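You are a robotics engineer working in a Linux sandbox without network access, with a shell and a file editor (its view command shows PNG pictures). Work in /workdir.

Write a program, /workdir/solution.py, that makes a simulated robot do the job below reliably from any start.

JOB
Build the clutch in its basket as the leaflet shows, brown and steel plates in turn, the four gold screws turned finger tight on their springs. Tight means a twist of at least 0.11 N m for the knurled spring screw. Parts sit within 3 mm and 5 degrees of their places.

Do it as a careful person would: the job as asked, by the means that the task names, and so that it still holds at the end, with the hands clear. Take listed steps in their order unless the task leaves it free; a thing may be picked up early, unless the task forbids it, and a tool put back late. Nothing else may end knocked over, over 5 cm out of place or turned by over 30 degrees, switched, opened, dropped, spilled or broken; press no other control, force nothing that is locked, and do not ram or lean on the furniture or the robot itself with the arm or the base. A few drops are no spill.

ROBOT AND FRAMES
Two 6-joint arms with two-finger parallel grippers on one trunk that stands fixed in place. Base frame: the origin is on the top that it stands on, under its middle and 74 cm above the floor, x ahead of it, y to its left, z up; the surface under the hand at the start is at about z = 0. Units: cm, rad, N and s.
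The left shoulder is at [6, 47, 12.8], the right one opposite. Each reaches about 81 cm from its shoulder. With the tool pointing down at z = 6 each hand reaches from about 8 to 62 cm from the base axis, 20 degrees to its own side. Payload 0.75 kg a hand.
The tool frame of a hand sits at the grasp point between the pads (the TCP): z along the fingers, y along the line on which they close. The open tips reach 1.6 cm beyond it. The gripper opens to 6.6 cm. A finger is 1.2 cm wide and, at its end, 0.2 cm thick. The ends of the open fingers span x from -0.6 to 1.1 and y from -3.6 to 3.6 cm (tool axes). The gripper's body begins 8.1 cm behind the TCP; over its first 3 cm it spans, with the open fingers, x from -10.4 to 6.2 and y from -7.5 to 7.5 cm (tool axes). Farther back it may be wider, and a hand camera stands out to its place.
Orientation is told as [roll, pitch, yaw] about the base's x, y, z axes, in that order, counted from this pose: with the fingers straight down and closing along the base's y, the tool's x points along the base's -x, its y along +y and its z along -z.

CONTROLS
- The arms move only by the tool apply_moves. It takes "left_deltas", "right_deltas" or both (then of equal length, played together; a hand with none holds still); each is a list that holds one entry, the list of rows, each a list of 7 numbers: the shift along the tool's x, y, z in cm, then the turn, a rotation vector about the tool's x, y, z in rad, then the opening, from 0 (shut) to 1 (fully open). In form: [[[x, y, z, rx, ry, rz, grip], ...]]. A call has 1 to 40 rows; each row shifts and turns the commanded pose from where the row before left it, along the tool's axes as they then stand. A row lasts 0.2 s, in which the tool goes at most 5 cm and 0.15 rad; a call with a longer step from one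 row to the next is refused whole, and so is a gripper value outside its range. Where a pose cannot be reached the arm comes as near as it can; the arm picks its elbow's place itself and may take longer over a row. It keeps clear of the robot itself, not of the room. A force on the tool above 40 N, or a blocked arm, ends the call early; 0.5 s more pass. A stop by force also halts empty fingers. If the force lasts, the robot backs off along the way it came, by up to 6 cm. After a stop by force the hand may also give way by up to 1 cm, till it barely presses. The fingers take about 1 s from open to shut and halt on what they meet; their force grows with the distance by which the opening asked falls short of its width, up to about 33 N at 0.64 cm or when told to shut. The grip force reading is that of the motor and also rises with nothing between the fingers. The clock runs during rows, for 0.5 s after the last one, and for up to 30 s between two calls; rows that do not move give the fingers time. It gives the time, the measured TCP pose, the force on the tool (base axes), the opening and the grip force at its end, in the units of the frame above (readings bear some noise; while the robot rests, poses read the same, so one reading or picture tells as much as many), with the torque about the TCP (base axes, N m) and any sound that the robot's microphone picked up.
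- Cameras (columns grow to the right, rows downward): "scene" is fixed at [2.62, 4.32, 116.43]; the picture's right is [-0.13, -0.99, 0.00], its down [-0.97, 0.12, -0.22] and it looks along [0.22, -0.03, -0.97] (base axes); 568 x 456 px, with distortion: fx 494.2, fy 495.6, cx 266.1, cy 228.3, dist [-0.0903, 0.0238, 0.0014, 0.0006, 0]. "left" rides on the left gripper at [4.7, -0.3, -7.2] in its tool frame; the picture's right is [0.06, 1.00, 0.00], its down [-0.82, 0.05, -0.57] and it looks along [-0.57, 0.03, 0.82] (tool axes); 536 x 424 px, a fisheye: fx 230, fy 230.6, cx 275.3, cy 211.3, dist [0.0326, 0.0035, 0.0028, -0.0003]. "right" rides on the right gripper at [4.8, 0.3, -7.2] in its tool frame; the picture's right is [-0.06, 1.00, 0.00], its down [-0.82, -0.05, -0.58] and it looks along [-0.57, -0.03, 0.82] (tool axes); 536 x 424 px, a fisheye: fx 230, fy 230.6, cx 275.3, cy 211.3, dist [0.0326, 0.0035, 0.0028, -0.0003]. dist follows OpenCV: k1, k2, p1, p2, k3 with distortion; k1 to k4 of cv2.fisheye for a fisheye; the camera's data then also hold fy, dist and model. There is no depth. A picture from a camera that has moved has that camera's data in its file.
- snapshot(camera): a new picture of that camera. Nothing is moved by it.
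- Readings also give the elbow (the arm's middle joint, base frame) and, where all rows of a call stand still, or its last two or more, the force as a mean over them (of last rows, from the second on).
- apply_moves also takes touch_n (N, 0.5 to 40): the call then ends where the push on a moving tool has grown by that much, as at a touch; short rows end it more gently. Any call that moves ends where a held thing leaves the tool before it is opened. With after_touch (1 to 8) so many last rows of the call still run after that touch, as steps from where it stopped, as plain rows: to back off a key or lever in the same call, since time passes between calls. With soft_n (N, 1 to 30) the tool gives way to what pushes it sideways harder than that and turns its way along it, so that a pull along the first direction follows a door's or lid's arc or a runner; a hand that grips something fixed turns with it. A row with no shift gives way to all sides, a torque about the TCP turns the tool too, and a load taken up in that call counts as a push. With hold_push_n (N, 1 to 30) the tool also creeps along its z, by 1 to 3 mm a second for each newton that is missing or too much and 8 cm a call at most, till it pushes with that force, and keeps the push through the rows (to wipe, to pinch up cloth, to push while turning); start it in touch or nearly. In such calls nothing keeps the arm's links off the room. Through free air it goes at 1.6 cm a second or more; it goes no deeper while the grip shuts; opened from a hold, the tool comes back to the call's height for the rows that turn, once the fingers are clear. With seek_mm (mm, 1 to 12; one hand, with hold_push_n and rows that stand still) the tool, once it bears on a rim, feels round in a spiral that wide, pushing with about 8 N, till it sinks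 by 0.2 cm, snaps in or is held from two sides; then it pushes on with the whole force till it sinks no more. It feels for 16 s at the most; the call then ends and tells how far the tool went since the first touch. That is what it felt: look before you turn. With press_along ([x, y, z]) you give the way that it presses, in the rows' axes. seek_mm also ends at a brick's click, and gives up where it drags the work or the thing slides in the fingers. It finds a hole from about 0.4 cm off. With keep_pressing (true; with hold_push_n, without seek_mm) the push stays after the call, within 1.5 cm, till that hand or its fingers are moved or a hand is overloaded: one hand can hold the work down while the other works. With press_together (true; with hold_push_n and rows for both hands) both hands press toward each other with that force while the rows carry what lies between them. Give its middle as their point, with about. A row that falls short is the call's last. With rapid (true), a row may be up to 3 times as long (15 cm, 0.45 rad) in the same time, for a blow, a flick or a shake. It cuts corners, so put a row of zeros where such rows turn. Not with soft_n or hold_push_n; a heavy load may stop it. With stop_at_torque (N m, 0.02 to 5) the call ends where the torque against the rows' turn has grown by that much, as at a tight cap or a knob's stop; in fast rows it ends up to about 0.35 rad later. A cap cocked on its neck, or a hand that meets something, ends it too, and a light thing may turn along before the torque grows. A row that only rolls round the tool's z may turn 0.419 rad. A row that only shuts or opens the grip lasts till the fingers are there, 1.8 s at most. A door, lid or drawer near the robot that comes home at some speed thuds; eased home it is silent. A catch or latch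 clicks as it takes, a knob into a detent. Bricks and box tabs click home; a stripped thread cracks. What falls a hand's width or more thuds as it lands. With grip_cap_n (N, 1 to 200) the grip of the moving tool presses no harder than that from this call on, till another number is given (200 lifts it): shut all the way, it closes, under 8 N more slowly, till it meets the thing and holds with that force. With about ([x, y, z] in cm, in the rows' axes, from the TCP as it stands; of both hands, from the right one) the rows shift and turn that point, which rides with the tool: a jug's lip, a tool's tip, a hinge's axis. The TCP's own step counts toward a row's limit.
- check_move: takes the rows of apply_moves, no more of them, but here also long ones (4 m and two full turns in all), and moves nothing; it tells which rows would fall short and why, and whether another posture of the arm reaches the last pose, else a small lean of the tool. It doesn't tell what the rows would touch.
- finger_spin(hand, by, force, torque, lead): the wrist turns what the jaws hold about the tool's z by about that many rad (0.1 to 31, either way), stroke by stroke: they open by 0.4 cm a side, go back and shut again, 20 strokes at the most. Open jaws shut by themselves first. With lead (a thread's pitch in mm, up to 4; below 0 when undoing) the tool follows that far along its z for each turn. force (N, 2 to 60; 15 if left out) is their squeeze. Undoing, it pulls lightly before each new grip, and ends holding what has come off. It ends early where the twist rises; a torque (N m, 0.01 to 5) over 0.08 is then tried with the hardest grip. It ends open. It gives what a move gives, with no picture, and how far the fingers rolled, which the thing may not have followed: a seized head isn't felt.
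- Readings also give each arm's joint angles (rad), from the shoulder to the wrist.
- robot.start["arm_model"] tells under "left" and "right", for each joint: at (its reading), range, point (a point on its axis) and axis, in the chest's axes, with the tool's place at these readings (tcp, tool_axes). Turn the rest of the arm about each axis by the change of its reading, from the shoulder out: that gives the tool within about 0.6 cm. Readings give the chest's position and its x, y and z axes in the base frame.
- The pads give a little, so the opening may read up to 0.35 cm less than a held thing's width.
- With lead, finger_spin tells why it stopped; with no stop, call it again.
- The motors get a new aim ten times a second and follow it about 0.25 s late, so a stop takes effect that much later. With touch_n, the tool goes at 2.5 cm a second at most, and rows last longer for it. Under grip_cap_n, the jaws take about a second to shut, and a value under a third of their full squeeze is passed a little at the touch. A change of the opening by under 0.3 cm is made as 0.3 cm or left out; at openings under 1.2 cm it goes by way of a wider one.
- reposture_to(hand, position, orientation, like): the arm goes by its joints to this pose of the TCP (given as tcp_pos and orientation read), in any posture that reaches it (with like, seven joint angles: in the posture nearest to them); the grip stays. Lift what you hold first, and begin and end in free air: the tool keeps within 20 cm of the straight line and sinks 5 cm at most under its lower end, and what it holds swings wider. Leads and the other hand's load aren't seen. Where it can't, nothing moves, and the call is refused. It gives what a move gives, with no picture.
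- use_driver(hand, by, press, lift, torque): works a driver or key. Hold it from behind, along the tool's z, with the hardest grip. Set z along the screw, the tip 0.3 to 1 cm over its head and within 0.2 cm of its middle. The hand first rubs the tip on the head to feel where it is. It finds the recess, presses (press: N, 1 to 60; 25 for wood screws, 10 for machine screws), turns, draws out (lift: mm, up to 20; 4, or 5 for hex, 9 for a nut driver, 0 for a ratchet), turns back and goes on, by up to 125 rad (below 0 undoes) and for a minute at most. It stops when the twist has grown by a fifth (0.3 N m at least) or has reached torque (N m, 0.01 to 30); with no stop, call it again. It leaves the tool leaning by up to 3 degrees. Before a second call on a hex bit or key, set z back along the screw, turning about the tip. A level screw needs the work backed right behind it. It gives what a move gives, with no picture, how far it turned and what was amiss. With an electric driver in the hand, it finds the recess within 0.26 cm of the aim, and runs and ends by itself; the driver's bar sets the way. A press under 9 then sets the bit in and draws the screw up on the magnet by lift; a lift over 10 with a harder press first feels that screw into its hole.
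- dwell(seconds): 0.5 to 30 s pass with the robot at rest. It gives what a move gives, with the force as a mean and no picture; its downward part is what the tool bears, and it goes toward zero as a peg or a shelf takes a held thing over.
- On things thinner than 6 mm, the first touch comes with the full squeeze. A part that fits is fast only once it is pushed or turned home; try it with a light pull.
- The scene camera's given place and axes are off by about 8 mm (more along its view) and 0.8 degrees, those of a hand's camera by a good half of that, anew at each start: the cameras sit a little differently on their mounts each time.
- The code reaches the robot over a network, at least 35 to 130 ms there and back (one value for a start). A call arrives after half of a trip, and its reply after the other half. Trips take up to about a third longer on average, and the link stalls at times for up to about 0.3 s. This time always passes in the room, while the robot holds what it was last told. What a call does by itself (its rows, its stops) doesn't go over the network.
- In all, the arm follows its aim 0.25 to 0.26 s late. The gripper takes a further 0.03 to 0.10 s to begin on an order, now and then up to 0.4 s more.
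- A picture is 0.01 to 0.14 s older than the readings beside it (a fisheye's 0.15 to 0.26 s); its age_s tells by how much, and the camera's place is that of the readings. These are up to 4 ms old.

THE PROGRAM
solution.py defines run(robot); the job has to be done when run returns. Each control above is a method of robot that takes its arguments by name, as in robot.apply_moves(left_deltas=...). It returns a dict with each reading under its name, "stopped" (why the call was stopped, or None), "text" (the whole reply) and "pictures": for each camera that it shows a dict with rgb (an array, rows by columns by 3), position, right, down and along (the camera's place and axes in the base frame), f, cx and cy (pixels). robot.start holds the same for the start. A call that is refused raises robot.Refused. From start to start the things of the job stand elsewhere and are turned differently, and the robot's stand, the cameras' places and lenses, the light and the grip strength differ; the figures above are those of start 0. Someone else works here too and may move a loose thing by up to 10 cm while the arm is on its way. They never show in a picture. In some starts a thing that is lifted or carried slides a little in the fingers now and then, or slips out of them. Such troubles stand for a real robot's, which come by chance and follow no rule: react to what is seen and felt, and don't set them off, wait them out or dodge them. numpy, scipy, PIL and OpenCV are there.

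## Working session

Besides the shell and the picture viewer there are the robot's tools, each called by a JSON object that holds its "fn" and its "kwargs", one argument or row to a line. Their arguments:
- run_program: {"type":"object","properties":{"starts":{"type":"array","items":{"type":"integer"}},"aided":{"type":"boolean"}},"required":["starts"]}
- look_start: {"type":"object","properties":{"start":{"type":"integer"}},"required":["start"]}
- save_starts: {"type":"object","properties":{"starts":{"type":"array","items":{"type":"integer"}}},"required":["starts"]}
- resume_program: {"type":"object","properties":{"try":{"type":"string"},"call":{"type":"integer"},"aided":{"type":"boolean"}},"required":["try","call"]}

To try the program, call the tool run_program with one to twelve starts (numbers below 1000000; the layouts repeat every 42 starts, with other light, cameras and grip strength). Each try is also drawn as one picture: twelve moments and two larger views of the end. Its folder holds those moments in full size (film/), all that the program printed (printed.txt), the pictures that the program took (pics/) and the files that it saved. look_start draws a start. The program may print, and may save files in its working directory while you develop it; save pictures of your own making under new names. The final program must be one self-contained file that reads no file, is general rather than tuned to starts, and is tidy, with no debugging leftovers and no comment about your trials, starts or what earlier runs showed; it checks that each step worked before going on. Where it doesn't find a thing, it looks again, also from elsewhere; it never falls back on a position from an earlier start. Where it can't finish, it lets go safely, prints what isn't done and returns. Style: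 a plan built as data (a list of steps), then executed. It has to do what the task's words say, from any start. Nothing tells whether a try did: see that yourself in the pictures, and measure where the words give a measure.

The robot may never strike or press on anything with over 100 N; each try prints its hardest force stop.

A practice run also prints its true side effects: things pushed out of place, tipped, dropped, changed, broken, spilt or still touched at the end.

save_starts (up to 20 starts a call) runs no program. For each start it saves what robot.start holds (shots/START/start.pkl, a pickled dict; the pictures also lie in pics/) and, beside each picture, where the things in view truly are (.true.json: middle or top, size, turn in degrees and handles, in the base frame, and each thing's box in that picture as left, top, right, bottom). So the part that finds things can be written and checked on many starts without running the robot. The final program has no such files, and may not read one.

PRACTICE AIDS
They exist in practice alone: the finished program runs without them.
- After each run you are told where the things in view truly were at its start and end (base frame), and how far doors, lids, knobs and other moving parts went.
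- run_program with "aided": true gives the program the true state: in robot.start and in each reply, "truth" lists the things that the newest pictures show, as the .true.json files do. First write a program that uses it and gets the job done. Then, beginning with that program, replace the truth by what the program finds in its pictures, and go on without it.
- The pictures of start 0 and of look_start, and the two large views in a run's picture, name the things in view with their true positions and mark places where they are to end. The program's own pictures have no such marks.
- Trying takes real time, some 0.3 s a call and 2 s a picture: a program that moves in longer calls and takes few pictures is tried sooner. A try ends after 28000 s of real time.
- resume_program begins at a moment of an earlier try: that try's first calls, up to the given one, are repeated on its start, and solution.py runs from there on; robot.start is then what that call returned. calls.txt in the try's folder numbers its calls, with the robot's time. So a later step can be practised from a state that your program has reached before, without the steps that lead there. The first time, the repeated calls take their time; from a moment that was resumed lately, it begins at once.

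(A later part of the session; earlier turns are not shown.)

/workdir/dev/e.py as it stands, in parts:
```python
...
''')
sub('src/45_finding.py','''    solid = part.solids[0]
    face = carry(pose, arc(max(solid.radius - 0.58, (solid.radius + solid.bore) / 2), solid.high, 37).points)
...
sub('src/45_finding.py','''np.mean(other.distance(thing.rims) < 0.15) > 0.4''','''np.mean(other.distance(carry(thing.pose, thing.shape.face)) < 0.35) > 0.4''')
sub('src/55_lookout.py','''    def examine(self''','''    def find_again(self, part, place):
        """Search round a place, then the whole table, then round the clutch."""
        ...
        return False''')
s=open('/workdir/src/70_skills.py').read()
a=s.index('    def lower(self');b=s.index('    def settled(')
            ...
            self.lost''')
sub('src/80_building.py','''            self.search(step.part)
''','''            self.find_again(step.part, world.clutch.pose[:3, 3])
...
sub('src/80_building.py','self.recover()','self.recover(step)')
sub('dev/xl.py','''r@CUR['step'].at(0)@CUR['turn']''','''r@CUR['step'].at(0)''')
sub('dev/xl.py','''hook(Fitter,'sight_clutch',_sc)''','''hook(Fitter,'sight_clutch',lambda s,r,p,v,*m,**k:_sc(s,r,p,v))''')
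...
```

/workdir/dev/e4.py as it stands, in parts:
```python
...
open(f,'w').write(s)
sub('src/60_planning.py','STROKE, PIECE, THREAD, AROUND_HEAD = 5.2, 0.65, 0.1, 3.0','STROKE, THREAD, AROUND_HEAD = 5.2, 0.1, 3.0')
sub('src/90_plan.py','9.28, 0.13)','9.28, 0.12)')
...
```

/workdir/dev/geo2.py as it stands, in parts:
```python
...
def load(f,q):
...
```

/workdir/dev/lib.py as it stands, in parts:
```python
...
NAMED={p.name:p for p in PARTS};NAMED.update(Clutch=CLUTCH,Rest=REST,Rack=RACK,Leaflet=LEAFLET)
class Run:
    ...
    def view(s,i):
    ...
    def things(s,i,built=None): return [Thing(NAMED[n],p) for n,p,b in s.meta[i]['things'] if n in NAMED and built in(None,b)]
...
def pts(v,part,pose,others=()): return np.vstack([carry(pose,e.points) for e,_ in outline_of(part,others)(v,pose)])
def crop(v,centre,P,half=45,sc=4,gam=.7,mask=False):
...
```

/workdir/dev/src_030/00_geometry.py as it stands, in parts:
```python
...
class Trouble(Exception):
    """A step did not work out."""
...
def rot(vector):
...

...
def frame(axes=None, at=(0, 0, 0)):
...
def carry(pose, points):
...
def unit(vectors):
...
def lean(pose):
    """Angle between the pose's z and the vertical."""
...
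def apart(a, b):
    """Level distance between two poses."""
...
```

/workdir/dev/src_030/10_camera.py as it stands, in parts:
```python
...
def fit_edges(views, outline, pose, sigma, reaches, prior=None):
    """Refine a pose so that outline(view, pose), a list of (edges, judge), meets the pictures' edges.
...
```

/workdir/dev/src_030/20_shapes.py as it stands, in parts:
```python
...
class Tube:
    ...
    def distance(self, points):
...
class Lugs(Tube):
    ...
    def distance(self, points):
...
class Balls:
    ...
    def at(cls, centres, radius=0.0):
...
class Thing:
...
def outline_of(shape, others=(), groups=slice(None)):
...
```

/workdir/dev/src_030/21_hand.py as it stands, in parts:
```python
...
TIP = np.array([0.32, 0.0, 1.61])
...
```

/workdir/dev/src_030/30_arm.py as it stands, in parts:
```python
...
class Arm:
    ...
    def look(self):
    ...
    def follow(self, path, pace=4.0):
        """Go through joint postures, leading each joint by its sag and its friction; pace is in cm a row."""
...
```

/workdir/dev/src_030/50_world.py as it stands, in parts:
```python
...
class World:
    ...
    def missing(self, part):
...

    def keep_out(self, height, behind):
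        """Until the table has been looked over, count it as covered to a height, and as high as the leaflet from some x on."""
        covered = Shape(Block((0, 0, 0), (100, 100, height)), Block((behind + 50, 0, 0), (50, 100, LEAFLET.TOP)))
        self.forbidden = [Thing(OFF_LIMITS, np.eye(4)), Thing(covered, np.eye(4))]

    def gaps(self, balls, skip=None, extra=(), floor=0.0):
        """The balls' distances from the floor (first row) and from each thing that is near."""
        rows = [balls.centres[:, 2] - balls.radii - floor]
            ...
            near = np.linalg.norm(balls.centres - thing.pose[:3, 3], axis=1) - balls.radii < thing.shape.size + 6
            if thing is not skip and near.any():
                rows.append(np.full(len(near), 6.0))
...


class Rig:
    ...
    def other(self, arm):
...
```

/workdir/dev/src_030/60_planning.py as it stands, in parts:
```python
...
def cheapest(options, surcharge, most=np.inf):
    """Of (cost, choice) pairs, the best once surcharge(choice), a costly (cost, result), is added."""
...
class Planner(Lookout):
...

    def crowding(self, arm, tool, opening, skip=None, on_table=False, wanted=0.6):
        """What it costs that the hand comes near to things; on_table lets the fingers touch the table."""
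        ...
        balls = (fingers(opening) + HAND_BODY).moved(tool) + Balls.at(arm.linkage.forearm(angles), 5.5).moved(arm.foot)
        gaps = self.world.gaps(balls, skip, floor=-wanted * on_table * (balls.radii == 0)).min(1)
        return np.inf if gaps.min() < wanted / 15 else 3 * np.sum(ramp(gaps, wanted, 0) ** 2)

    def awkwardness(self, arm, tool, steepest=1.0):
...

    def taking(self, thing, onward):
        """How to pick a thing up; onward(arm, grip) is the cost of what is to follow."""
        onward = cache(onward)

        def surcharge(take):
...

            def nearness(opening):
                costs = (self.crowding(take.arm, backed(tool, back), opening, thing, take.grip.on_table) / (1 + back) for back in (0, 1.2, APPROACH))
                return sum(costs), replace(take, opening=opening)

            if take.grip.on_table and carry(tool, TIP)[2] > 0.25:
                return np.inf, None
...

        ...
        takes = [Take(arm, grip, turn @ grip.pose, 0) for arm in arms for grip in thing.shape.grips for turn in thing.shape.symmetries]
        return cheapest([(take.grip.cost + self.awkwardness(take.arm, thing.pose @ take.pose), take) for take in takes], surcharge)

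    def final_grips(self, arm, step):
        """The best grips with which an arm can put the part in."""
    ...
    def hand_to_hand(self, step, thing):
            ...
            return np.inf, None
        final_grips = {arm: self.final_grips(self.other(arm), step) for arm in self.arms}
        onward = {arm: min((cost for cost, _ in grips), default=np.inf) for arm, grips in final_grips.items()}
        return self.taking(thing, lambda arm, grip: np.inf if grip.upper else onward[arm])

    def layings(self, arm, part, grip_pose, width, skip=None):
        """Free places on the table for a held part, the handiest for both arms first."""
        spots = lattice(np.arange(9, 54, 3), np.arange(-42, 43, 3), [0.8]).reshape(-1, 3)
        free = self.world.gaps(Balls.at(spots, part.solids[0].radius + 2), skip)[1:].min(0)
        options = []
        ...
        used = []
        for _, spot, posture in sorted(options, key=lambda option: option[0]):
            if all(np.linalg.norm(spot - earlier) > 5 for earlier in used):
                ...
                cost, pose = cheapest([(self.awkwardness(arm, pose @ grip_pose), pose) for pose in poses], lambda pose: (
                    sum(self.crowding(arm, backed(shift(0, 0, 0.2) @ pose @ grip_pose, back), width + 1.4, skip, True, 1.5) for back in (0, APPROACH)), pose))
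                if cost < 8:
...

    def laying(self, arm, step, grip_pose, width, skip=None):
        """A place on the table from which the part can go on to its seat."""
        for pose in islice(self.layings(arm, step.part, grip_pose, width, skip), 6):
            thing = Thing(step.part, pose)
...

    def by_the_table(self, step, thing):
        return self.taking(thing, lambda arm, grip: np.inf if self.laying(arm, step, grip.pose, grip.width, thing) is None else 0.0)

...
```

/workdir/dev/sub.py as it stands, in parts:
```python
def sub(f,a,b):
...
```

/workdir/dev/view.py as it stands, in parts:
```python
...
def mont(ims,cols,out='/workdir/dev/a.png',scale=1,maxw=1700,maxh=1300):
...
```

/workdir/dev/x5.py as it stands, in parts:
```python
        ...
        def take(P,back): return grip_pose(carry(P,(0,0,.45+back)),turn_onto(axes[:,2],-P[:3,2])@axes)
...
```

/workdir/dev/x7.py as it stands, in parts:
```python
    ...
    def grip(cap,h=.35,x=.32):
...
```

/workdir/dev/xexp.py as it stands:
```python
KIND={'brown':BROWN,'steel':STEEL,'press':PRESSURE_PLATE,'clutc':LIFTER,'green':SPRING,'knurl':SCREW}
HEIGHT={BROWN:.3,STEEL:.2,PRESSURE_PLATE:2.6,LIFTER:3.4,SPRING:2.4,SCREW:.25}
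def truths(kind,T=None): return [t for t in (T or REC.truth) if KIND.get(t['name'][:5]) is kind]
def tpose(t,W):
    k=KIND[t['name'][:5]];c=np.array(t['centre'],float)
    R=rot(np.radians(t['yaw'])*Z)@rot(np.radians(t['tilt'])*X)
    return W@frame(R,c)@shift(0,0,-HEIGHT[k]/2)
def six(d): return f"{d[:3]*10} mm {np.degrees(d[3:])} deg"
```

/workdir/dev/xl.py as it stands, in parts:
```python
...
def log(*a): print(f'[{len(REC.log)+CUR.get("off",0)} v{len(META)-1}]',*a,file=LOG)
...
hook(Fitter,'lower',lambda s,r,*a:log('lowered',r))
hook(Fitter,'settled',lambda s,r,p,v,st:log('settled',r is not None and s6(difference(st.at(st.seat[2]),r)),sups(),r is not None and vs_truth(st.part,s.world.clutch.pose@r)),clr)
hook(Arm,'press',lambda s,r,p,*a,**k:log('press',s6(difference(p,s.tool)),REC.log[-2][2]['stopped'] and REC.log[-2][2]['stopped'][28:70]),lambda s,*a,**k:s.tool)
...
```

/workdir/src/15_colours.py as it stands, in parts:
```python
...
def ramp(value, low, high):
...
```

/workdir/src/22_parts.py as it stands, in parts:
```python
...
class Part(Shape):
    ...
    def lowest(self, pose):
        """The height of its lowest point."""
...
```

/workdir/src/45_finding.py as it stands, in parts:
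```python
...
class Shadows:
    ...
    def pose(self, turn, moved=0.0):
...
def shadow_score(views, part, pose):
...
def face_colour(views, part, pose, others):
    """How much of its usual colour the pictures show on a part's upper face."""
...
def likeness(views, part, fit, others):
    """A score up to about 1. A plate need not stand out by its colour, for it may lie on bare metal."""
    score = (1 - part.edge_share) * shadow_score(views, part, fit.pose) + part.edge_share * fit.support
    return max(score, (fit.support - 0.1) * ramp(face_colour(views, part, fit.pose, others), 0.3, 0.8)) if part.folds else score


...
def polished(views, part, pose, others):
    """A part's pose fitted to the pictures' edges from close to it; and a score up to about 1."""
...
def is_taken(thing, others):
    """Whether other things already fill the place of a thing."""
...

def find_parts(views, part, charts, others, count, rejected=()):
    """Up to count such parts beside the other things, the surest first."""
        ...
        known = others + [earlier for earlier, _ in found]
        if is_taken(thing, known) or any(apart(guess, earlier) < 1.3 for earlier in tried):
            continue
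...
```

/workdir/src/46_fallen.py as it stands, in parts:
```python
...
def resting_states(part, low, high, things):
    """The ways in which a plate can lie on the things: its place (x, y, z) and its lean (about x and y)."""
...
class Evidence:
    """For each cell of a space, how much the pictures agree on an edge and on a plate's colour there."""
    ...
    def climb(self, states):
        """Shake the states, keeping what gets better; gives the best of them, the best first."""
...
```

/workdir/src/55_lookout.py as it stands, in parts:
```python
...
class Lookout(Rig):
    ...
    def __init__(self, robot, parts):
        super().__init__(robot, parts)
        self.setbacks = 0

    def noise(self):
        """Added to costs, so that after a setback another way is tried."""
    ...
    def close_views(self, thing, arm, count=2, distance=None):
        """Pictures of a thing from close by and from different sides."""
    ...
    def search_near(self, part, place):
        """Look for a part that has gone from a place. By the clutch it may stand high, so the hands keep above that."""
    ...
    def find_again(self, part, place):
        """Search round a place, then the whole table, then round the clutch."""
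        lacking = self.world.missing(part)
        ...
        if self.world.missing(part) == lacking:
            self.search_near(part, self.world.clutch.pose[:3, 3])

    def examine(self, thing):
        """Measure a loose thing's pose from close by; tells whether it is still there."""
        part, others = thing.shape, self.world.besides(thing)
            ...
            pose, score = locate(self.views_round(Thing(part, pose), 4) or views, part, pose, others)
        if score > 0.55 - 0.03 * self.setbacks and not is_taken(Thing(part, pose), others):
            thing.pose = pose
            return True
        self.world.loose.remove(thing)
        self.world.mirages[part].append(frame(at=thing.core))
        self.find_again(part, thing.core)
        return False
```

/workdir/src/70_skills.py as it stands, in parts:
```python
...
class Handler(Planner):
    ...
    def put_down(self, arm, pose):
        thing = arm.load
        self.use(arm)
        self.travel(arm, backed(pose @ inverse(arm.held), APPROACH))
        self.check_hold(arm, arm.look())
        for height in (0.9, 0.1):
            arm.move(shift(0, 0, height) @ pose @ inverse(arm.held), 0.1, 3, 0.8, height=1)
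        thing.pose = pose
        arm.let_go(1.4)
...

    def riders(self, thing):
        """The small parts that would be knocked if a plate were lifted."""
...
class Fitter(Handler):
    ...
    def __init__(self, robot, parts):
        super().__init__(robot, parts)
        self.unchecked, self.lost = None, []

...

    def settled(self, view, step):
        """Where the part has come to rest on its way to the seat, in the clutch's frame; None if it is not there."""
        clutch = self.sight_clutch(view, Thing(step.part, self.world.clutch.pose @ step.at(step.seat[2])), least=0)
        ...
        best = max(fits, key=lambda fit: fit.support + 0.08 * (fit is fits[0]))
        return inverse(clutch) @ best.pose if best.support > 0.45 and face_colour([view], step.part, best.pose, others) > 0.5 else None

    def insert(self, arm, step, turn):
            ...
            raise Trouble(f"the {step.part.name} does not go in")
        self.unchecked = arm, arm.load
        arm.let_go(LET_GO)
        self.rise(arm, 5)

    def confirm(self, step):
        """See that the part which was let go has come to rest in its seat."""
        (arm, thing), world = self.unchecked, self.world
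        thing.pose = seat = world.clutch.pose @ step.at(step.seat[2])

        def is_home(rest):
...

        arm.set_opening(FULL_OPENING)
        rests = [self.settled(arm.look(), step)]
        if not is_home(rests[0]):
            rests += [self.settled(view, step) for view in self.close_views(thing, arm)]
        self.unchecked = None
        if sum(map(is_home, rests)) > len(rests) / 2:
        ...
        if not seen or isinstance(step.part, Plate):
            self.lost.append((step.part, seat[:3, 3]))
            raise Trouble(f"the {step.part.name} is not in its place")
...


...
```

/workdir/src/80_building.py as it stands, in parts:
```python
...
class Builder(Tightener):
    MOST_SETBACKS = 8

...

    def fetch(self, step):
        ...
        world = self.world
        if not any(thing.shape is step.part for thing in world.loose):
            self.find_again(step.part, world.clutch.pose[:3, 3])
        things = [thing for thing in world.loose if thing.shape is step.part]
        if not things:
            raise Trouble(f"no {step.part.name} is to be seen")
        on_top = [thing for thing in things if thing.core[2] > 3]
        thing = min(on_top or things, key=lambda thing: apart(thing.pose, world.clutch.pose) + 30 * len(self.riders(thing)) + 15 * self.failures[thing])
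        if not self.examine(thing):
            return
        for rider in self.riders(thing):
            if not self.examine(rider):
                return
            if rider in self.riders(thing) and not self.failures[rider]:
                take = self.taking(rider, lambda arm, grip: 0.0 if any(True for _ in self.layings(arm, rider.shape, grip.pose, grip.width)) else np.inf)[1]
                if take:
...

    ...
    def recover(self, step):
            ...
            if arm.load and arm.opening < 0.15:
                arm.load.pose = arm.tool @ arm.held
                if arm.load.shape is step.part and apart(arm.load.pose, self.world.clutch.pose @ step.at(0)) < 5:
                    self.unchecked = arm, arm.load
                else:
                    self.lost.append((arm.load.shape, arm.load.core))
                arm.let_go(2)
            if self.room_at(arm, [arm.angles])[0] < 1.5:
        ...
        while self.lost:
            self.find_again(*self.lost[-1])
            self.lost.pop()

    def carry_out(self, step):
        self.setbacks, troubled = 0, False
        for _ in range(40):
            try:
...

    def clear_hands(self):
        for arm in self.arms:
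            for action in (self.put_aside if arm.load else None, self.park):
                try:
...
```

```bash
cd /workdir/dev; cat t16.py; cat > t19.py <<'E'
from lib import *
R=Run('031_start20');ims=[]
for i in (95,125):
    name,idx,low,high,(pose,score)=R.meta[i]['fallen'];part=NAMED[name];V=[R.view(j) for j in idx];others=R.things(i)
    print(i,score)
    for v in V:
        f=fit_edges([v],outline_of(part,others),pose,[.1]*3+[.02]*3,(3,2,1.5))
        print(' cos %.2f'%(unit(v.eye-pose[:3,3])@pose[:3,2]),'sup %.2f n%d'%(f.support,f.count),'face %.2f'%face_colour([v],part,pose,others),'shadow %.2f'%shadow_score([v],part,pose))
        if i==95: ims.append(crop(v,pose[:3,3],pts(v,part,pose,others),80,3))
mont(ims,3)
E
python t19.py; cat ../src/20_shapes.py | sed -n 95,180p; cat ../src/10_camera.py | sed -n 60,175p
```

```text
from lib import *
def case(R,i):
    name,res=R.meta[i]['located'];part=NAMED[name];T=R.things(i);L=R.things(i,False)
    me=min((t for t in T if t.shape is part),key=lambda t:np.linalg.norm(t.core-carry(res,part.core)))
    return [R.view(i-1),R.view(i)],part,me.pose,[t for t in T if t is not me]
if __name__=='__main__':
  R=Run('027_start6');ims=[]
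  for i in (180,223):
    V,part,guess,others=case(R,i);step=1.5*part.grain
    print('guess',carry(guess,SCREW.core),guess[:3,2],R.truth(i,SCREW,carry(guess,SCREW.core))[0])
    (pose,score),=Shadows(V,part,carry(guess,part.core),[guess[:3,:3]]).best(step,round(1.5/step),round(1.5/step));print(carry(pose,part.core),score)
    turns=[turn_onto(guess[:3,2],axis)@guess[:3,:3] for axis in part.axes];res=[]
    for pose,s0 in Shadows(V,part,carry(pose,part.core),turns).best(part.grain,1,1,12):
        (pose,score),=Shadows(V,part,carry(pose,part.core),[pose[:3,:3]]).best(part.grain/2,3,3)
        fit=fit_edges(V,outline_of(part,others),pose,[.2,.2,.2,.12,.12,.05],(4,3,2,1.5));sh=shadow_score(V,part,fit.pose)
        print('%.2f %.2f'%(s0,score),pose[:3,2].round(2),'->',carry(fit.pose,part.core).round(2),fit.pose[:3,2].round(2),'sh %.2f sup %.2f tot %.2f'%(sh,fit.support,(2*sh+fit.support)/3));res.append((2*sh+fit.support,fit.pose))
    best=max(res,key=lambda r:r[0])[1]
    for v in V:
        ims.append(crop(v,carry(best,SCREW.core),[pts(v,SCREW,best)],36,4))
        w=copy.copy(v) if 0 else v;rgb=v.rgb;g=np.stack(np.meshgrid(np.arange(rgb.shape[1]),np.arange(rgb.shape[0])),-1).astype(np.float32)
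        v.rgb=255*np.stack([v.shows(gold,g),v.shows(grey,g),0*v.shows(grey,g)],-1);ims.append(crop(v,carry(best,SCREW.core),[],36,4));v.rgb=rgb
  mont(ims,4)
95 0.39379068456907845
 cos -0.16 sup 0.81 n36 face 0.00 shadow 0.38
 cos 0.35 sup 0.85 n128 face 0.49 shadow 0.08
 cos 0.62 sup 0.95 n140 face 0.52 shadow 0.12
 cos 0.83 sup 0.96 n140 face 0.82 shadow 0.48
 cos 0.25 sup 0.80 n120 face 0.00 shadow 0.20
 cos 0.33 sup 0.74 n125 face 0.21 shadow -0.13
125 0.3946755275076247
 cos 0.11 sup 0.78 n101 face 0.00 shadow 0.26
 cos -0.15 sup 0.71 n35 face 0.00 shadow 0.25
 cos 0.61 sup 0.91 n140 face 0.45 shadow 0.04
 cos 0.26 sup 0.76 n121 face 0.00 shadow 0.23
 cos 0.83 sup 0.97 n140 face 0.82 shadow 0.46
 cos 0.34 sup 0.69 n125 face 0.22 shadow -0.10
@dataclass
class Balls:
    centres: np.ndarray
    radii: np.ndarray

    def __add__(self, other):
        return Balls(np.vstack([self.centres, other.centres]), np.r_[self.radii, other.radii])

    @classmethod
    def at(cls, centres, radius=0.0):
        return cls(np.array(centres, float).reshape(-1, 3), np.full(np.size(centres) // 3, float(radius)))

    @property
    def size(self):
        return np.max(np.linalg.norm(self.centres, axis=1) + self.radii)

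    def moved(self, pose):
        return Balls(carry(pose, self.centres), self.radii)

    def distance(self, points):
        return (cdist(points.reshape(-1, 3), self.centres) - self.radii).min(1).reshape(points.shape[:-1])


class Shape:
    """A body made of solids, with the edges by which a picture shows its pose."""
    solids = ()

    def __init__(self, *solids):
        self.solids = solids or self.solids
        self.size = max(solid.size for solid in self.solids)

    def distance(self, points):
        return np.minimum.reduce([solid.distance(points) for solid in self.solids])

    def inside(self, points):
        return self.distance(points) < -0.03


@dataclass(eq=False)
class Thing:
    shape: Shape
    pose: np.ndarray

    @property
    def core(self):
        return carry(self.pose, self.shape.core)

    @property
    def rims(self):
        return carry(self.pose, self.shape.hull.centres)

    def distance(self, points):
        return self.shape.distance(carry(inverse(self.pose), points))


RAY_STEPS = np.r_[np.arange(0.15, 3, 0.09), np.arange(3, 16, 0.2), np.arange(16, 50, 0.8)]


def unhidden(eye, points, things):
    """Which points none of the things hides from eye."""
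    seen = np.ones(len(points), bool)
    for thing in things:
        local, start = carry(inverse(thing.pose), points), carry(inverse(thing.pose), eye)
        toward = unit(start - local)
        nearest = np.maximum(-(local * toward).sum(1), 0)
        doubtful = seen & (np.linalg.norm(local + toward * nearest[:, None], axis=1) < thing.shape.size)
        if doubtful.any():
            steps = RAY_STEPS[RAY_STEPS < min(nearest[doubtful].max() + thing.shape.size, np.linalg.norm(start - local, axis=1).min())]
            seen[doubtful] = ~thing.shape.inside(local[doubtful, None] + toward[doubtful, None] * steps[:, None]).any(1)
    return seen


def in_sight(view, points, things):
    return view.sees(points) & unhidden(view.eye, points, things)


def outline_of(shape, others=(), groups=slice(None)):
    def outline(view, pose):
        things = [Thing(shape, pose), *others]
        return [(edges.where(in_sight(view, carry(pose, edges.points), things)), judge)
                for edges, judge in shape.edges(carry(inverse(pose), view.eye))[groups]]
    return outline


@dataclass
class Edges:
    """Points on a model's edges; seen from outside, the body lies to the left of the direction."""
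    points: np.ndarray
    directions: np.ndarray

    def __add__(self, other):
        return Edges(np.vstack([self.points, other.points]), np.vstack([self.directions, other.directions]))

    def __len__(self):
        return len(self.points)

    def where(self, keep):
        return Edges(self.points[keep], self.directions[keep])

    def moved(self, pose):
        return Edges(carry(pose, self.points), self.directions @ pose[:3, :3].T)

    def reversed(self):
        return Edges(self.points, -self.directions)

    def mirrored(self):
        return self + Edges(self.points * [1, -1, 1], self.directions * [-1, 1, -1])

    def around(self, count, phase=0.0):
        return joined([self.moved(yawed(phase + 2 * np.pi * k / count)) for k in range(count)])


def joined(pieces):
    return Edges(np.vstack([e.points for e in pieces]), np.vstack([e.directions for e in pieces]))


def line(a, b, count, margin=0.12):
    a, b = np.array(a, float), np.array(b, float)
    return Edges(a + np.linspace(margin, 1 - margin, count)[:, None] * (b - a), np.tile(unit(b - a), (count, 1)))


def arc(radius, z, count, half=np.pi, centre=(0, 0)):
    angle = half * (2 * (np.arange(count) + 0.5) / count - 1)
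    c, s = np.cos(angle), np.sin(angle)
    return Edges(np.c_[centre[0] + radius * c, centre[1] + radius * s, np.full(count, z)], np.c_[-s, c, 0 * c])


def edge_normals(view, edges):
    """The edges' pixels, and there the unit vectors along the edge and out of the body."""
    pixels = view.project(edges.points)
    along = unit(view.project(edges.points + 0.01 * edges.directions) - pixels)
    return pixels, along, along[:, ::-1] * [-1, 1]


def find_edges(view, edges, reach, judge=None):
    """Search across each model edge for the picture's edge; judge(inner, outer) rates the colours beside it."""
    pixels, along, out = edge_normals(view, edges)
    steps = np.arange(-reach - 2.5, reach + 2.51, 0.5)
    across = pixels[:, None] + out[:, None] * steps[:, None]
    profile = sum(view.sample(view.rgb, across + side * along[:, None], cv2.INTER_CUBIC) for side in (-1, 0, 1)) / 3
    slope = np.linalg.norm(profile[:, 5:-3] - profile[:, 3:-5], axis=2)
    before, here, after = slope[:, :-2], slope[:, 1:-1], slope[:, 2:]
    steps = steps[5:-5]
    score = np.minimum(here, 25) * ((here > before) & (here >= after) & (here > 3.5))
    if judge is not None:
        score = score * judge(profile[:, 1:-9], profile[:, 9:-1])
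    rows, best = np.arange(len(pixels)), (score * np.exp(-0.8 * (steps / reach) ** 2)).argmax(1)
    before, here, after = before[rows, best], here[rows, best], after[rows, best]
    offset = steps[best] + np.clip(0.25 * (before - after) / np.minimum(before - 2 * here + after, -1e-6), -0.3, 0.3)
    return pixels + out * offset[:, None], out, np.clip(score[rows, best] / 12, 0, 1)


@dataclass
class Fit:
    pose: np.ndarray
    support: float
    count: int
    covariance: np.ndarray

    @property
    def spread(self):
        return np.sqrt(np.diag(self.covariance))


def fit_edges(views, outline, pose, sigma, reaches, prior=None):
    """Refine a pose so that outline(view, pose), a list of (edges, judge), meets the pictures' edges.

    sigma is the uncertainty of the prior pose: shifts along and turns about its own axes.
    """
    prior = pose if prior is None else prior
    stiffness = np.diag(1 / np.square(sigma))
    normal, support, count = stiffness, 0.0, 0
    for reach in reaches:
        found = [(view, edges.points, *find_edges(view, edges.moved(pose), reach, judge))
                 for view in views for edges, judge in outline(view, pose) if len(edges)]
        if not found:
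            return Fit(pose, 0.0, 0, np.diag(np.square(sigma)))
        trust = np.concatenate([entry[4] for entry in found])

        def misses(trial):
            return np.concatenate([((view.project(carry(trial, points)) - seen) * out).sum(1)
                                   for view, points, seen, out, _ in found])

        miss = misses(pose)
        slopes = np.stack([(misses(pose @ nudge(step)) - miss) / 1e-4 for step in 1e-4 * np.eye(6)], 1)
        step, off = np.zeros(6), difference(prior, pose)
        for width in np.geomspace(max(reach, 1.0), max(reach / 5, 0.35), 5):
            weight = trust / (1 + ((miss + slopes @ step) / width) ** 2) / max(0.6, reach / 3) ** 2
            normal = slopes.T @ (slopes * weight[:, None]) + stiffness
            step = -np.linalg.solve(normal, slopes.T @ (weight * miss) + stiffness @ off)
        pose = pose @ nudge(step)
        count = len(trust)
        support = float(np.mean((trust > 0.25) & (np.abs(miss + slopes @ step) < 0.9)))
    return Fit(pose, support, count, np.linalg.inv(normal))
```

View /workdir/dev/a.png

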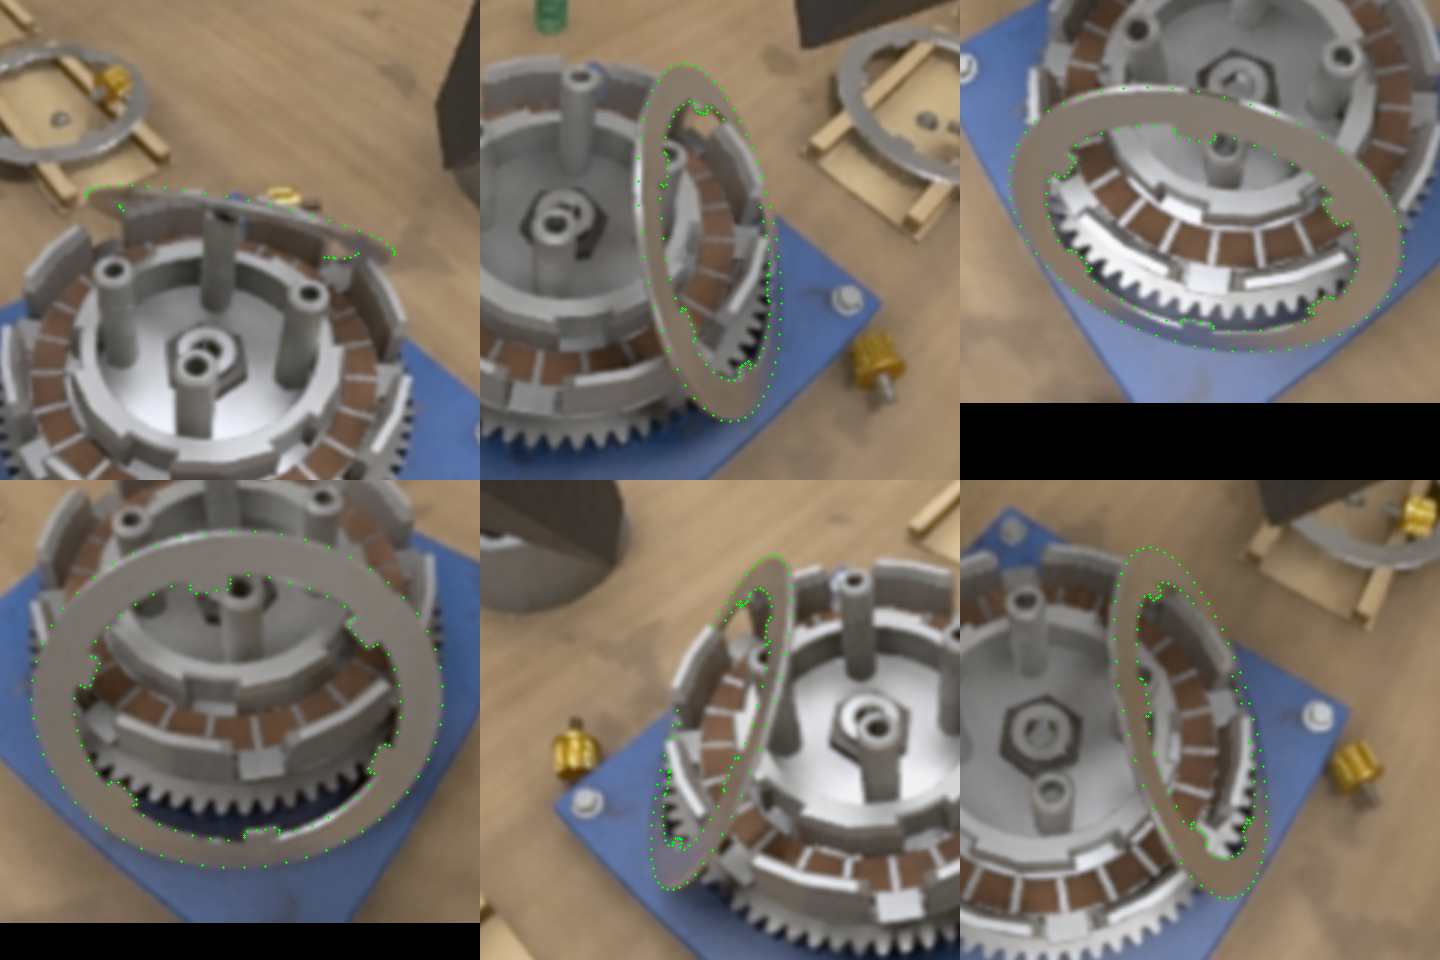

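```bash
cd /workdir/dev; cat > t20.py <<'E'
from lib import *
_p=polished
for d in sys.argv[1:]:
  R=Run(d)
  for i,m in enumerate(R.meta):
    if 'fallen' not in m: continue
    name,idx,low,high,(pose,score)=m['fallen'];part=NAMED[name];V=[R.view(j) for j in idx];others=R.things(i)
    tried=[];out=[]
    for state in Evidence(V,part,low,high,others).climb(resting_states(part,low,high,others)):
        if len(tried)<8 and all(np.linalg.norm((state-e)*[1,1,1,5,5])>1 for e in tried):
            tried.append(state);p,s=polished(V,part,frame(rot([*state[3:],0]),state[:3]),others)
            f=fit_edges(V,outline_of(part,others),p,[.1]*3+[.02]*3,(2,1.5))
            out.append((s,f.support,np.degrees(lean(p)),apart(p,pose)+abs(p[2,3]-pose[2,3]) if pose is not None else -1,is_taken(Thing(part,p),others)))
    print(d,i,name[:5],' | '.join('%.2f/%.2f %d° %.1f%s'%(*o[:4],'T'*int(o[4])) for o in sorted(out,key=lambda o:-o[1])[:6]),flush=True)
E
(python t20.py 031_start20 031_start5 > /tmp/a.txt &  python t20.py 031_start12 031_start2_ 031_start2/ > /tmp/b.txt 2>&1; wait); cat /tmp/a.txt /tmp/b.txt; ls ../runs | tail -12
```

```text
031_start20 51 brown 0.82/0.89 0° 12.3T | 0.71/0.86 21° 0.2 | 0.82/0.85 19° 0.0 | 0.81/0.85 19° 0.0 | 0.51/0.58 4° 13.5T | 0.25/0.41 37° 3.7
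031_start20 64 brown 0.73/0.86 33° 0.2 | 0.80/0.85 32° 0.0 | 0.81/0.85 32° 0.0 | 0.52/0.48 42° 0.9 | 0.55/0.44 28° 0.6 | 0.34/0.41 35° 1.7
031_start20 74 brown 0.88/0.95 9° 0.0 | 0.87/0.95 9° 0.0 | 0.87/0.95 9° 0.0 | 0.31/0.56 13° 18.5T | 0.35/0.40 20° 2.2 | 0.21/0.36 53° 5.4
031_start20 95 steel 0.39/0.83 56° 0.0 | 0.27/0.51 48° 1.2 | 0.21/0.43 58° 0.9 | 0.18/0.40 37° 1.2 | 0.17/0.35 37° 0.9 | 0.11/0.34 63° 15.0
031_start20 125 steel 0.39/0.80 56° 0.0 | 0.21/0.47 51° 0.4 | 0.25/0.47 48° 1.0 | 0.21/0.44 53° 1.1 | 0.18/0.43 40° 1.1 | 0.16/0.34 62° 13.1
031_start20 145 steel 0.79/0.90 8° 0.0 | 0.79/0.89 8° 0.0 | 0.79/0.89 8° 0.0 | 0.68/0.78 28° 7.7 | 0.41/0.54 10° 0.7 | 0.40/0.52 19° 7.9
031_start20 160 steel 0.89/0.92 6° 0.0 | 0.89/0.92 6° 0.0 | 0.89/0.92 6° 0.0 | 0.89/0.92 6° 0.0 | 0.89/0.92 6° 0.0 | 0.79/0.92 6° 0.0
031_start20 191 steel 0.66/0.76 44° 0.0 | 0.44/0.56 45° 0.4 | 0.34/0.53 45° 0.6 | 0.28/0.46 36° 12.1 | 0.23/0.43 17° 12.1 | 0.24/0.39 27° 0.9
031_start20 209 steel 0.77/0.87 16° 0.0 | 0.63/0.73 30° 7.4 | 0.49/0.72 29° 7.2 | 0.49/0.59 10° 0.6 | 0.39/0.48 16° 1.0 | 0.36/0.47 21° 7.6
031_start20 226 steel 0.79/0.89 13° 0.0 | 0.64/0.74 16° 7.1 | 0.42/0.61 14° 0.6 | 0.42/0.57 9° 0.6 | 0.43/0.53 20° 7.4 | 0.43/0.52 0° 0.3
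031_start20 242 steel 0.72/0.82 15° 0.0 | 0.70/0.80 24° 7.3 | 0.53/0.68 14° 0.4 | 0.51/0.64 26° 7.0 | 0.47/0.57 21° 7.6 | 0.43/0.54 14° 1.0
031_start20 262 steel 0.75/0.85 14° 0.0 | 0.69/0.80 20° 7.1 | 0.40/0.55 6° 0.8 | 0.40/0.52 28° 7.0 | 0.39/0.49 25° 7.4 | 0.32/0.45 20° 6.8
031_start20 279 steel 0.79/0.89 7° 0.0 | 0.67/0.76 30° 7.5 | 0.41/0.55 22° 7.6 | 0.43/0.53 6° 0.8 | 0.38/0.49 15° 0.8 | 0.36/0.46 36° 7.3
031_start5 54 brown 0.82/0.86 2° 0.0 | 0.82/0.86 2° 0.0 | 0.56/0.45 10° 0.5 | 0.47/0.43 8° 0.5 | 0.48/0.42 9° 1.0 | 0.50/0.41 10° 0.4
031_start5 67 brown 0.74/0.82 38° 0.0 | 0.63/0.64 36° 0.3 | 0.54/0.47 33° 0.6 | 0.42/0.39 24° 1.3 | 0.34/0.37 20° 2.2 | 0.30/0.35 34° 1.1
031_start5 80 brown 0.71/0.71 42° 0.0 | 0.40/0.51 49° 0.3 | 0.53/0.48 38° 0.4 | 0.38/0.44 43° 0.7 | 0.30/0.42 51° 0.9 | 0.28/0.42 46° 1.8
031_start5 103 press 0.76/0.72 7° 0.0 | 0.76/0.72 7° 0.0 | 0.76/0.72 7° 0.0 | 0.76/0.72 7° 0.0 | 0.75/0.72 7° 0.0 | 0.76/0.72 7° 0.0
031_start12 51 brown 0.80/0.88 2° 0.0 | 0.80/0.88 2° 0.0 | 0.80/0.88 2° 0.0 | 0.57/0.59 8° 0.5 | 0.49/0.47 7° 0.5 | 0.50/0.45 8° 0.8
031_start12 61 brown 0.79/0.82 44° 0.0 | 0.69/0.75 41° 0.2 | 0.44/0.48 35° 0.5 | 0.36/0.47 52° 0.9 | 0.42/0.47 48° 1.0 | 0.36/0.38 39° 1.7
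031_start12 71 brown 0.80/0.90 8° 0.0 | 0.80/0.90 8° 0.0 | 0.80/0.90 8° 0.0 | 0.80/0.90 8° 0.0 | 0.19/0.47 71° 22.6 | 0.29/0.46 16° 17.8T
031_start12 95 steel 0.68/0.79 44° 0.0 | 0.54/0.77 44° 0.1 | 0.50/0.60 42° 0.3 | 0.35/0.58 38° 0.5 | 0.18/0.38 48° 6.7 | 0.22/0.35 16° 3.1
031_start12 108 steel 0.69/0.78 15° 0.0 | 0.68/0.78 15° 0.0 | 0.47/0.63 20° 0.4 | 0.21/0.42 41° 2.6 | 0.30/0.41 32° 0.8 | 0.28/0.41 14° 1.0
031_start12 123 press 0.60/0.53 3° 0.4 | 0.60/0.53 4° 0.4 | 0.63/0.53 3° 0.3 | 0.70/0.51 5° 0.3 | 0.73/0.50 2° 0.0 | 0.72/0.50 2° 0.1
Traceback (most recent call last):
  File "/workdir/dev/t20.py", line 4, in <module>
    R=Run(d)
  File "/workdir/dev/lib.py", line 54, in __init__
    s.dir=sorted(glob.glob(f'/workdir/runs/{d}*'))[0];s.meta=ld(s.dir+'/meta.pkl');s.start,s.log=ld(s.dir+'/rec.pkl')
          ~~~~~~~~~~~~~~~~~~~~~~~~~~~~~~~~~~~~~~~~^^^
IndexError: list index out of range
028_start35
029_start35
030_start11
030_start13
030_start16
030_start18
030_start3
030_start8
031_start12
031_start2
031_start20
031_start5
```

```bash
cd /workdir/dev; cp -r ../src src_031; cat sub.py; sed -n 1,30p ../src/00_geometry.py; grep -n "skip" ../src/*.py; cat > /tmp/p.py <<'E'
from sub import sub
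sub('src/45_finding.py','''    """A score up to about 1. A plate need not stand out by its colour, for it may lie on bare metal."""
    score = (1 - part.edge_share) * shadow_score(views, part, fit.pose) + part.edge_share * fit.support
    return max(score, (fit.support - 0.1) * ramp(face_colour(views, part, fit.pose, others), 0.3, 0.8)) if part.folds else score
''','''    """A score up to about 1. A plate need not stand out by its colour: it may lie on bare metal, or lean and mirror the table."""
    score = (1 - part.edge_share) * shadow_score(views, part, fit.pose) + part.edge_share * fit.support
    if not part.folds:
        return score
    return max(score, (fit.support - 0.1) * max(ramp(face_colour(views, part, fit.pose, others), 0.3, 0.8), ramp(lean(fit.pose), 0.15, 0.4)))
''')
sub('src/45_finding.py','''def find_parts(''','''def is_borne(thing, others):
    """Whether a thing lies on the table or on other things."""
    return thing.shape.lowest(thing.pose) < 1.6 or any(other.distance(thing.rims).min() < 0.7 for other in others)


def find_parts(''')
sub('src/45_finding.py','''        if is_taken(thing, known) or any(''','''        if is_taken(thing, known) or not is_borne(thing, known) or any(''')
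sub('src/50_world.py','''    def keep_out(''','''    @contextmanager
    def without(self, thing):
        loose, self.loose = self.loose, [other for other in self.loose if other is not thing]
        try:
            yield
        finally:
            self.loose = loose

    def keep_out(''')
sub('src/50_world.py','def gaps(self, balls, skip=None, extra=(), floor=0.0):','def gaps(self, balls, extra=(), floor=0.0):')
sub('src/50_world.py','if thing is not skip and near.any():','if near.any():')
P='src/60_planning.py'
sub(P,'def crowding(self, arm, tool, opening, skip=None, on_table=False, wanted=0.6):','def crowding(self, arm, tool, opening, on_table=False, wanted=0.6):')
sub(P,'self.world.gaps(balls, skip, floor=','self.world.gaps(balls, floor=')
sub(P,'''    def taking(self, thing, onward):
        """How to pick a thing up; onward(arm, grip) is the cost of what is to follow."""''','''    def taking(self, thing, onward, most=np.inf):
        """How to pick a thing up; onward(arm, grip) is the cost of what is to follow, which is asked at most so often."""''')
sub(P,'opening, thing, take.grip.on_table)','opening, take.grip.on_table)')
sub(P,'if take.grip.on_table and carry(tool, TIP)[2] > 0.25:','if take.grip.on_table and carry(tool, TIP)[2] > 0.25 or onward.cache_info().misses >= most:')
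sub(P,'''        return cheapest([(take.grip.cost + self.awkwardness(take.arm, thing.pose @ take.pose), take) for take in takes], surcharge)
''','''        with self.world.without(thing):
            return cheapest([(take.grip.cost + self.awkwardness(take.arm, thing.pose @ take.pose), take) for take in takes], surcharge)
''')
sub(P,'''        final_grips = {arm: self.final_grips(self.other(arm), step) for arm in self.arms}
        onward = {arm: min((cost for cost, _ in grips), default=np.inf) for arm, grips in final_grips.items()}
        return self.taking(thing, lambda arm, grip: np.inf if grip.upper else onward[arm])
''','''        onward = cache(lambda arm: min((cost for cost, _ in self.final_grips(self.other(arm), step)), default=np.inf))
        return self.taking(thing, lambda arm, grip: np.inf if grip.upper else onward(arm))
''')
sub(P,'def layings(self, arm, part, grip_pose, width, skip=None):','def layings(self, arm, part, grip_pose, width):')
sub(P,'part.solids[0].radius + 2), skip)[1:]','part.solids[0].radius + 2))[1:]')
sub(P,'for _, spot, posture in sorted(options, key=lambda option: option[0]):','for _, spot, posture in sorted(options, key=lambda option: option[0])[:150]:')
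sub(P,'width + 1.4, skip, True, 1.5)','width + 1.4, True, 1.5)')
sub(P,'def laying(self, arm, step, grip_pose, width, skip=None):','def laying(self, arm, step, grip_pose, width):')
sub(P,'islice(self.layings(arm, step.part, grip_pose, width, skip), 6)','islice(self.layings(arm, step.part, grip_pose, width), 5)')
sub(P,'grip.width, thing) is None else 0.0)','grip.width) is None else 0.0, 6)')
E
python /tmp/p.py
```

```text
def sub(f,a,b):
    f='/workdir/'+f;s=open(f).read();assert s.count(a)==1,(f,s.count(a),a);open(f,'w').write(s.replace(a,b))
"""Build the clutch pack: five plates, the lifter, the pressure plate, four springs and four screws.

The arms' readings are only roughly true, so every grasp and every insertion is steered by
fitting models of the parts to the hand cameras' pictures. Units: cm, rad, N.
"""
from collections import Counter
from dataclasses import dataclass, replace
from functools import cache
from itertools import islice, product

import cv2
import numpy as np
from scipy import ndimage
from scipy.optimize import least_squares
from scipy.spatial.distance import cdist
from scipy.spatial.transform import Rotation

X, Y, Z = np.eye(3)


class Trouble(Exception):
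    """A step did not work out."""


class Stopped(Trouble):
    """The robot ended a move early."""


# ---------------------------------------------------------------- poses (4 x 4 matrices)

../src/50_world.py:28:    def gaps(self, balls, skip=None, extra=(), floor=0.0):
../src/50_world.py:33:            if thing is not skip and near.any():
../src/60_planning.py:70:    def crowding(self, arm, tool, opening, skip=None, on_table=False, wanted=0.6):
../src/60_planning.py:76:        gaps = self.world.gaps(balls, skip, floor=-wanted * on_table * (balls.radii == 0)).min(1)
../src/60_planning.py:162:    def layings(self, arm, part, grip_pose, width, skip=None):
../src/60_planning.py:165:        free = self.world.gaps(Balls.at(spots, part.solids[0].radius + 2), skip)[1:].min(0)
../src/60_planning.py:178:                    sum(self.crowding(arm, backed(shift(0, 0, 0.2) @ pose @ grip_pose, back), width + 1.4, skip, True, 1.5) for back in (0, APPROACH)), pose))
../src/60_planning.py:183:    def laying(self, arm, step, grip_pose, width, skip=None):
../src/60_planning.py:185:        for pose in islice(self.layings(arm, step.part, grip_pose, width, skip), 6):Traceback (most recent call last):
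  File "/tmp/p.py", line 1, in <module>
    from sub import sub
ModuleNotFoundError: No module named 'sub'
```

```bash
cd /workdir/dev; cat >> /tmp/p.py <<'E'
sub('src/00_geometry.py','from dataclasses import','from contextlib import contextmanager\nfrom dataclasses import')
L='src/55_lookout.py'
sub(L,'''        self.setbacks = 0

''','''        self.setbacks, self.lost = 0, []

''')
sub(L,'''        """Search round a place, then the whole table, then round the clutch."""''','''        """Search round a place, then the whole table, then round the clutch; tells whether the part is found."""''')
sub(L,'''            self.search_near(part, self.world.clutch.pose[:3, 3])
''','''            self.search_near(part, self.world.clutch.pose[:3, 3])
        return self.world.missing(part) < lacking
''')
sub(L,'''from close by; tells whether it is still there."""''','''from close by."""''')
sub(L,'''        if score > 0.55 - 0.03 * self.setbacks and not is_taken(Thing(part, pose), others):
            thing.pose = pose
            return True
        self.world.loose.remove(thing)
        self.world.mirages[part].append(frame(at=thing.core))
        self.find_again(part, thing.core)
        return False
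''','''        if score < 0.55 - 0.02 * min(self.setbacks, 6) or is_taken(Thing(part, pose), others):
            self.world.loose.remove(thing)
            self.world.mirages[part].append(frame(at=thing.core))
            self.lost.append(thing)
            raise Trouble(f"the {part.name} is not where it was")
        thing.pose = pose
''')
S='src/70_skills.py'
sub(S,'self.unchecked, self.lost = None, []','self.unchecked = None')
sub(S,'''    def settled(self, view, step):
        """Where the part has come to rest on its way to the seat, in the clutch's frame; None if it is not there."""''','''    def settled(self, view, step, least):
        """Where the part has come to rest on its way to the seat, in the clutch's frame; None if it does not show there."""''')
sub(S,'best.support > 0.45 and','best.support > least and')
sub(S,'self.unchecked = arm, arm.load\n','self.unchecked = arm.load\n')
sub(S,'''        (arm, thing), world = self.unchecked, self.world
        thing.pose = seat = world.clutch.pose @ step.at(step.seat[2])
''','''        thing, world = self.unchecked, self.world
        thing.pose = world.clutch.pose @ step.at(step.seat[2])
        arm = min(self.arms, key=lambda arm: apart(arm.tool, thing.pose))
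''')
sub(S,'''        rests = [self.settled(arm.look(), step)]
        if not is_home(rests[0]):
            rests += [self.settled(view, step) for view in self.close_views(thing, arm)]
''','''        rests = [self.settled(arm.look(), step, 0.74) if apart(arm.tool, thing.pose) < 12 else None]
        if not is_home(rests[0]):
            rests = [self.settled(view, step, 0.58) for view in self.close_views(thing, arm, 3)]
''')
sub(S,'self.lost.append((step.part, seat[:3, 3]))','self.lost.append(thing)')
B='src/80_building.py'
sub(B,'MOST_SETBACKS = 8','MOST_SETBACKS = 12')
sub(B,'''        if not any(thing.shape is step.part for thing in world.loose):
            self.find_again(step.part, world.clutch.pose[:3, 3])
        things = [thing for thing in world.loose if thing.shape is step.part]
        if not things:
            raise Trouble(f"no {step.part.name} is to be seen")
''','''        if not any(thing.shape is step.part for thing in world.loose) and not self.find_again(step.part, world.clutch.pose[:3, 3]):
            raise Trouble(f"no {step.part.name} is to be seen")
        things = [thing for thing in world.loose if thing.shape is step.part]
''')
sub(B,'''        if not self.examine(thing):
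            return
        for rider in self.riders(thing):
            if not self.examine(rider):
                return
            if rider in self.riders(thing) and not self.failures[rider]:
''','''        self.examine(thing)
        for rider in self.riders(thing):
            self.examine(rider)
            if rider in self.riders(thing) and self.failures[rider] < 2:
''')
sub(B,'''                arm.load.pose = arm.tool @ arm.held
                if arm.load.shape is step.part and apart(arm.load.pose, self.world.clutch.pose @ step.at(0)) < 5:
                    self.unchecked = arm, arm.load
                else:
                    self.lost.append((arm.load.shape, arm.load.core))
''','''                thing = arm.load
                thing.pose = arm.tool @ arm.held
                if thing.shape is step.part and apart(thing.pose, self.world.clutch.pose @ step.at(0)) < 5:
                    self.unchecked = thing
                else:
                    self.lost.append(thing)
''')
sub(B,'''            self.find_again(*self.lost[-1])
            self.lost.pop()
''','''            thing = self.lost[-1]
            if not self.find_again(thing.shape, thing.core) and isinstance(thing.shape, Plate):
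                self.unchecked = thing
            self.lost.pop()
''')
sub(B,'for _ in range(40):','for _ in range(60):')
sub(B,'self.put_aside if arm.load else None','self.put_aside if arm.load and arm.opening > 0.15 else None')
sub('dev/xl.py',"lambda s,r,p,v,st:log('settled'","lambda s,r,p,v,st,least:log('settled'")
E
PYTHONPATH=. python /tmp/p.py; grep -n "def apart" -A4 ../src/00_geometry.py; python t18.py 0; ls ../runs/031_start2/ | head -20; grep -n -v -E "anchor| clutch " ../runs/031_start2/log.txt | cut -c1-170 | sed -n 100,130p
```

```text
108:def apart(a, b):
109-    """Level distance between two poses."""
110-    return np.hypot(*(a[:2, 3] - b[:2, 3]))
111-
112-
calls.txt
film
film.png
log.txt
meta.pkl
pics
printed.txt
rec.pkl
solution.py
state00_120.pkl
state01_378.pkl
state06_473.pkl
130:[577 v133] settled (1.4 2.8 21.3 mm|1.6 -1.2 0.4) [9] max 0.48 n170 truth err [-29.1 -86.8  47.3] tilt 44/2 yaw -16
132:[577 v133] settled False [9] max 0.40 n161 False
133:[577 v133] TROUBLE the pressure plate is not in its place in ['run', 'g', 'carry_out', 'advance', 'confirm'] [9] max 0.40 n161
135:[600 v139] fallen pressure plate 6 views score 0.67 [3.  8.5 4.3] truth err [0.7 0.4 0.7] tilt 44/44 yaw -16
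136:[606 v141] locate pressure plate [35.6  8.8  4.2] score 0.71 truth err [ 0.9 -0.7  0. ] tilt 44/44 yaw -16
139:[622 v145] locate pressure plate [35.5  9.   4.1] score 0.66 truth err [ 0.1  0.6 -0.6] tilt 44/45 yaw -16
140:[622 v145] route 2.8 direct
141:[622 v145] PICK pressure plate left [35.5  9.   4.1] slope 0.48 upper True table False open 4.2
142:[626 v146] spot (-0.4 -0.7 0.5 mm|0.5 -0.7 0.6) 0.81 0.82 n159 truth err [0.9 0.3 0.1] tilt 44/44 yaw -16
143:[631 v146] grasp left w 2.55 of 2.58 miss (-0.7 0.3 1.9 mm|-1.1 1.1 0.1)
144:[633 v147] hold (-0.0 -0.0 0.1 mm|0.7 -0.2 -0.3) w 2.55 [9] max 0.72 n129 truth err [0.4 0.5 0.6] tilt 44/44 yaw -17
145:[634 v147] DROP pressure plate off 0.4
146:[639 v147] TROUBLE forced drop in ['g', 'carry_out', 'advance', 'pass_on', '_drop'] [9] max 0.72 n129
149:[647 v148] settled False [9] max 0.27 n150 False
151:[652 v150] settled False [9] max 0.35 n141 False
153:[652 v150] settled False [9] max 0.30 n164 False
154:[652 v150] TROUBLE the pressure plate is not in its place in ['run', 'g', 'carry_out', 'advance', 'confirm'] [9] max 0.30 n164
156:[675 v156] fallen pressure plate 6 views score 0.69 [0.2 0.7 9.3] truth err [0.6 0.4 1.3] tilt 0/0 yaw -88
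158:[680 v158] locate pressure plate [32.8  1.1  9.1] score 0.70 truth err [ 1.2 -0.7 -0.8] tilt 0/0 yaw -88
161:[696 v162] locate pressure plate [32.8  1.3  9.1] score 0.64 truth err [ 0.8  1.4 -1.3] tilt 0/0 yaw -88
162:[696 v162] route inf None
163:[696 v162] TROUBLE the pressure plate cannot be gripped where it lies in ['run', 'g', 'carry_out', 'advance', 'fetch'] [9] max 0.30 n164
165:[705 v164] locate pressure plate [32.7  1.   9.1] score 0.70 truth err [ 0.1 -1.3 -0.8] tilt 0/1 yaw -88
167:[720 v168] locate pressure plate [32.8  1.2  9.1] score 0.70 truth err [ 1.2  0.7 -0.6] tilt 0/0 yaw -88
168:[720 v168] route inf None
169:[720 v168] TROUBLE the pressure plate cannot be gripped where it lies in ['run', 'g', 'carry_out', 'advance', 'fetch'] [9] max 0.30 n164
171:[729 v170] locate pressure plate [32.8  1.1  9.1] score 0.69 truth err [ 1.2 -0.6 -0.9] tilt 0/0 yaw -88
173:[744 v174] locate pressure plate [32.9  1.2  9.1] score 0.65 truth err [ 1.5  0.7 -0.9] tilt 0/0 yaw -88
174:[744 v174] route inf None
175:[744 v174] TROUBLE the pressure plate cannot be gripped where it lies in ['run', 'g', 'carry_out', 'advance', 'fetch'] [9] max 0.30 n164
178:[753 v176] locate pressure plate [32.8  1.1  9. ] score 0.64 truth err [ 1.1 -1.  -1.6] tilt 0/0 yaw -88
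```

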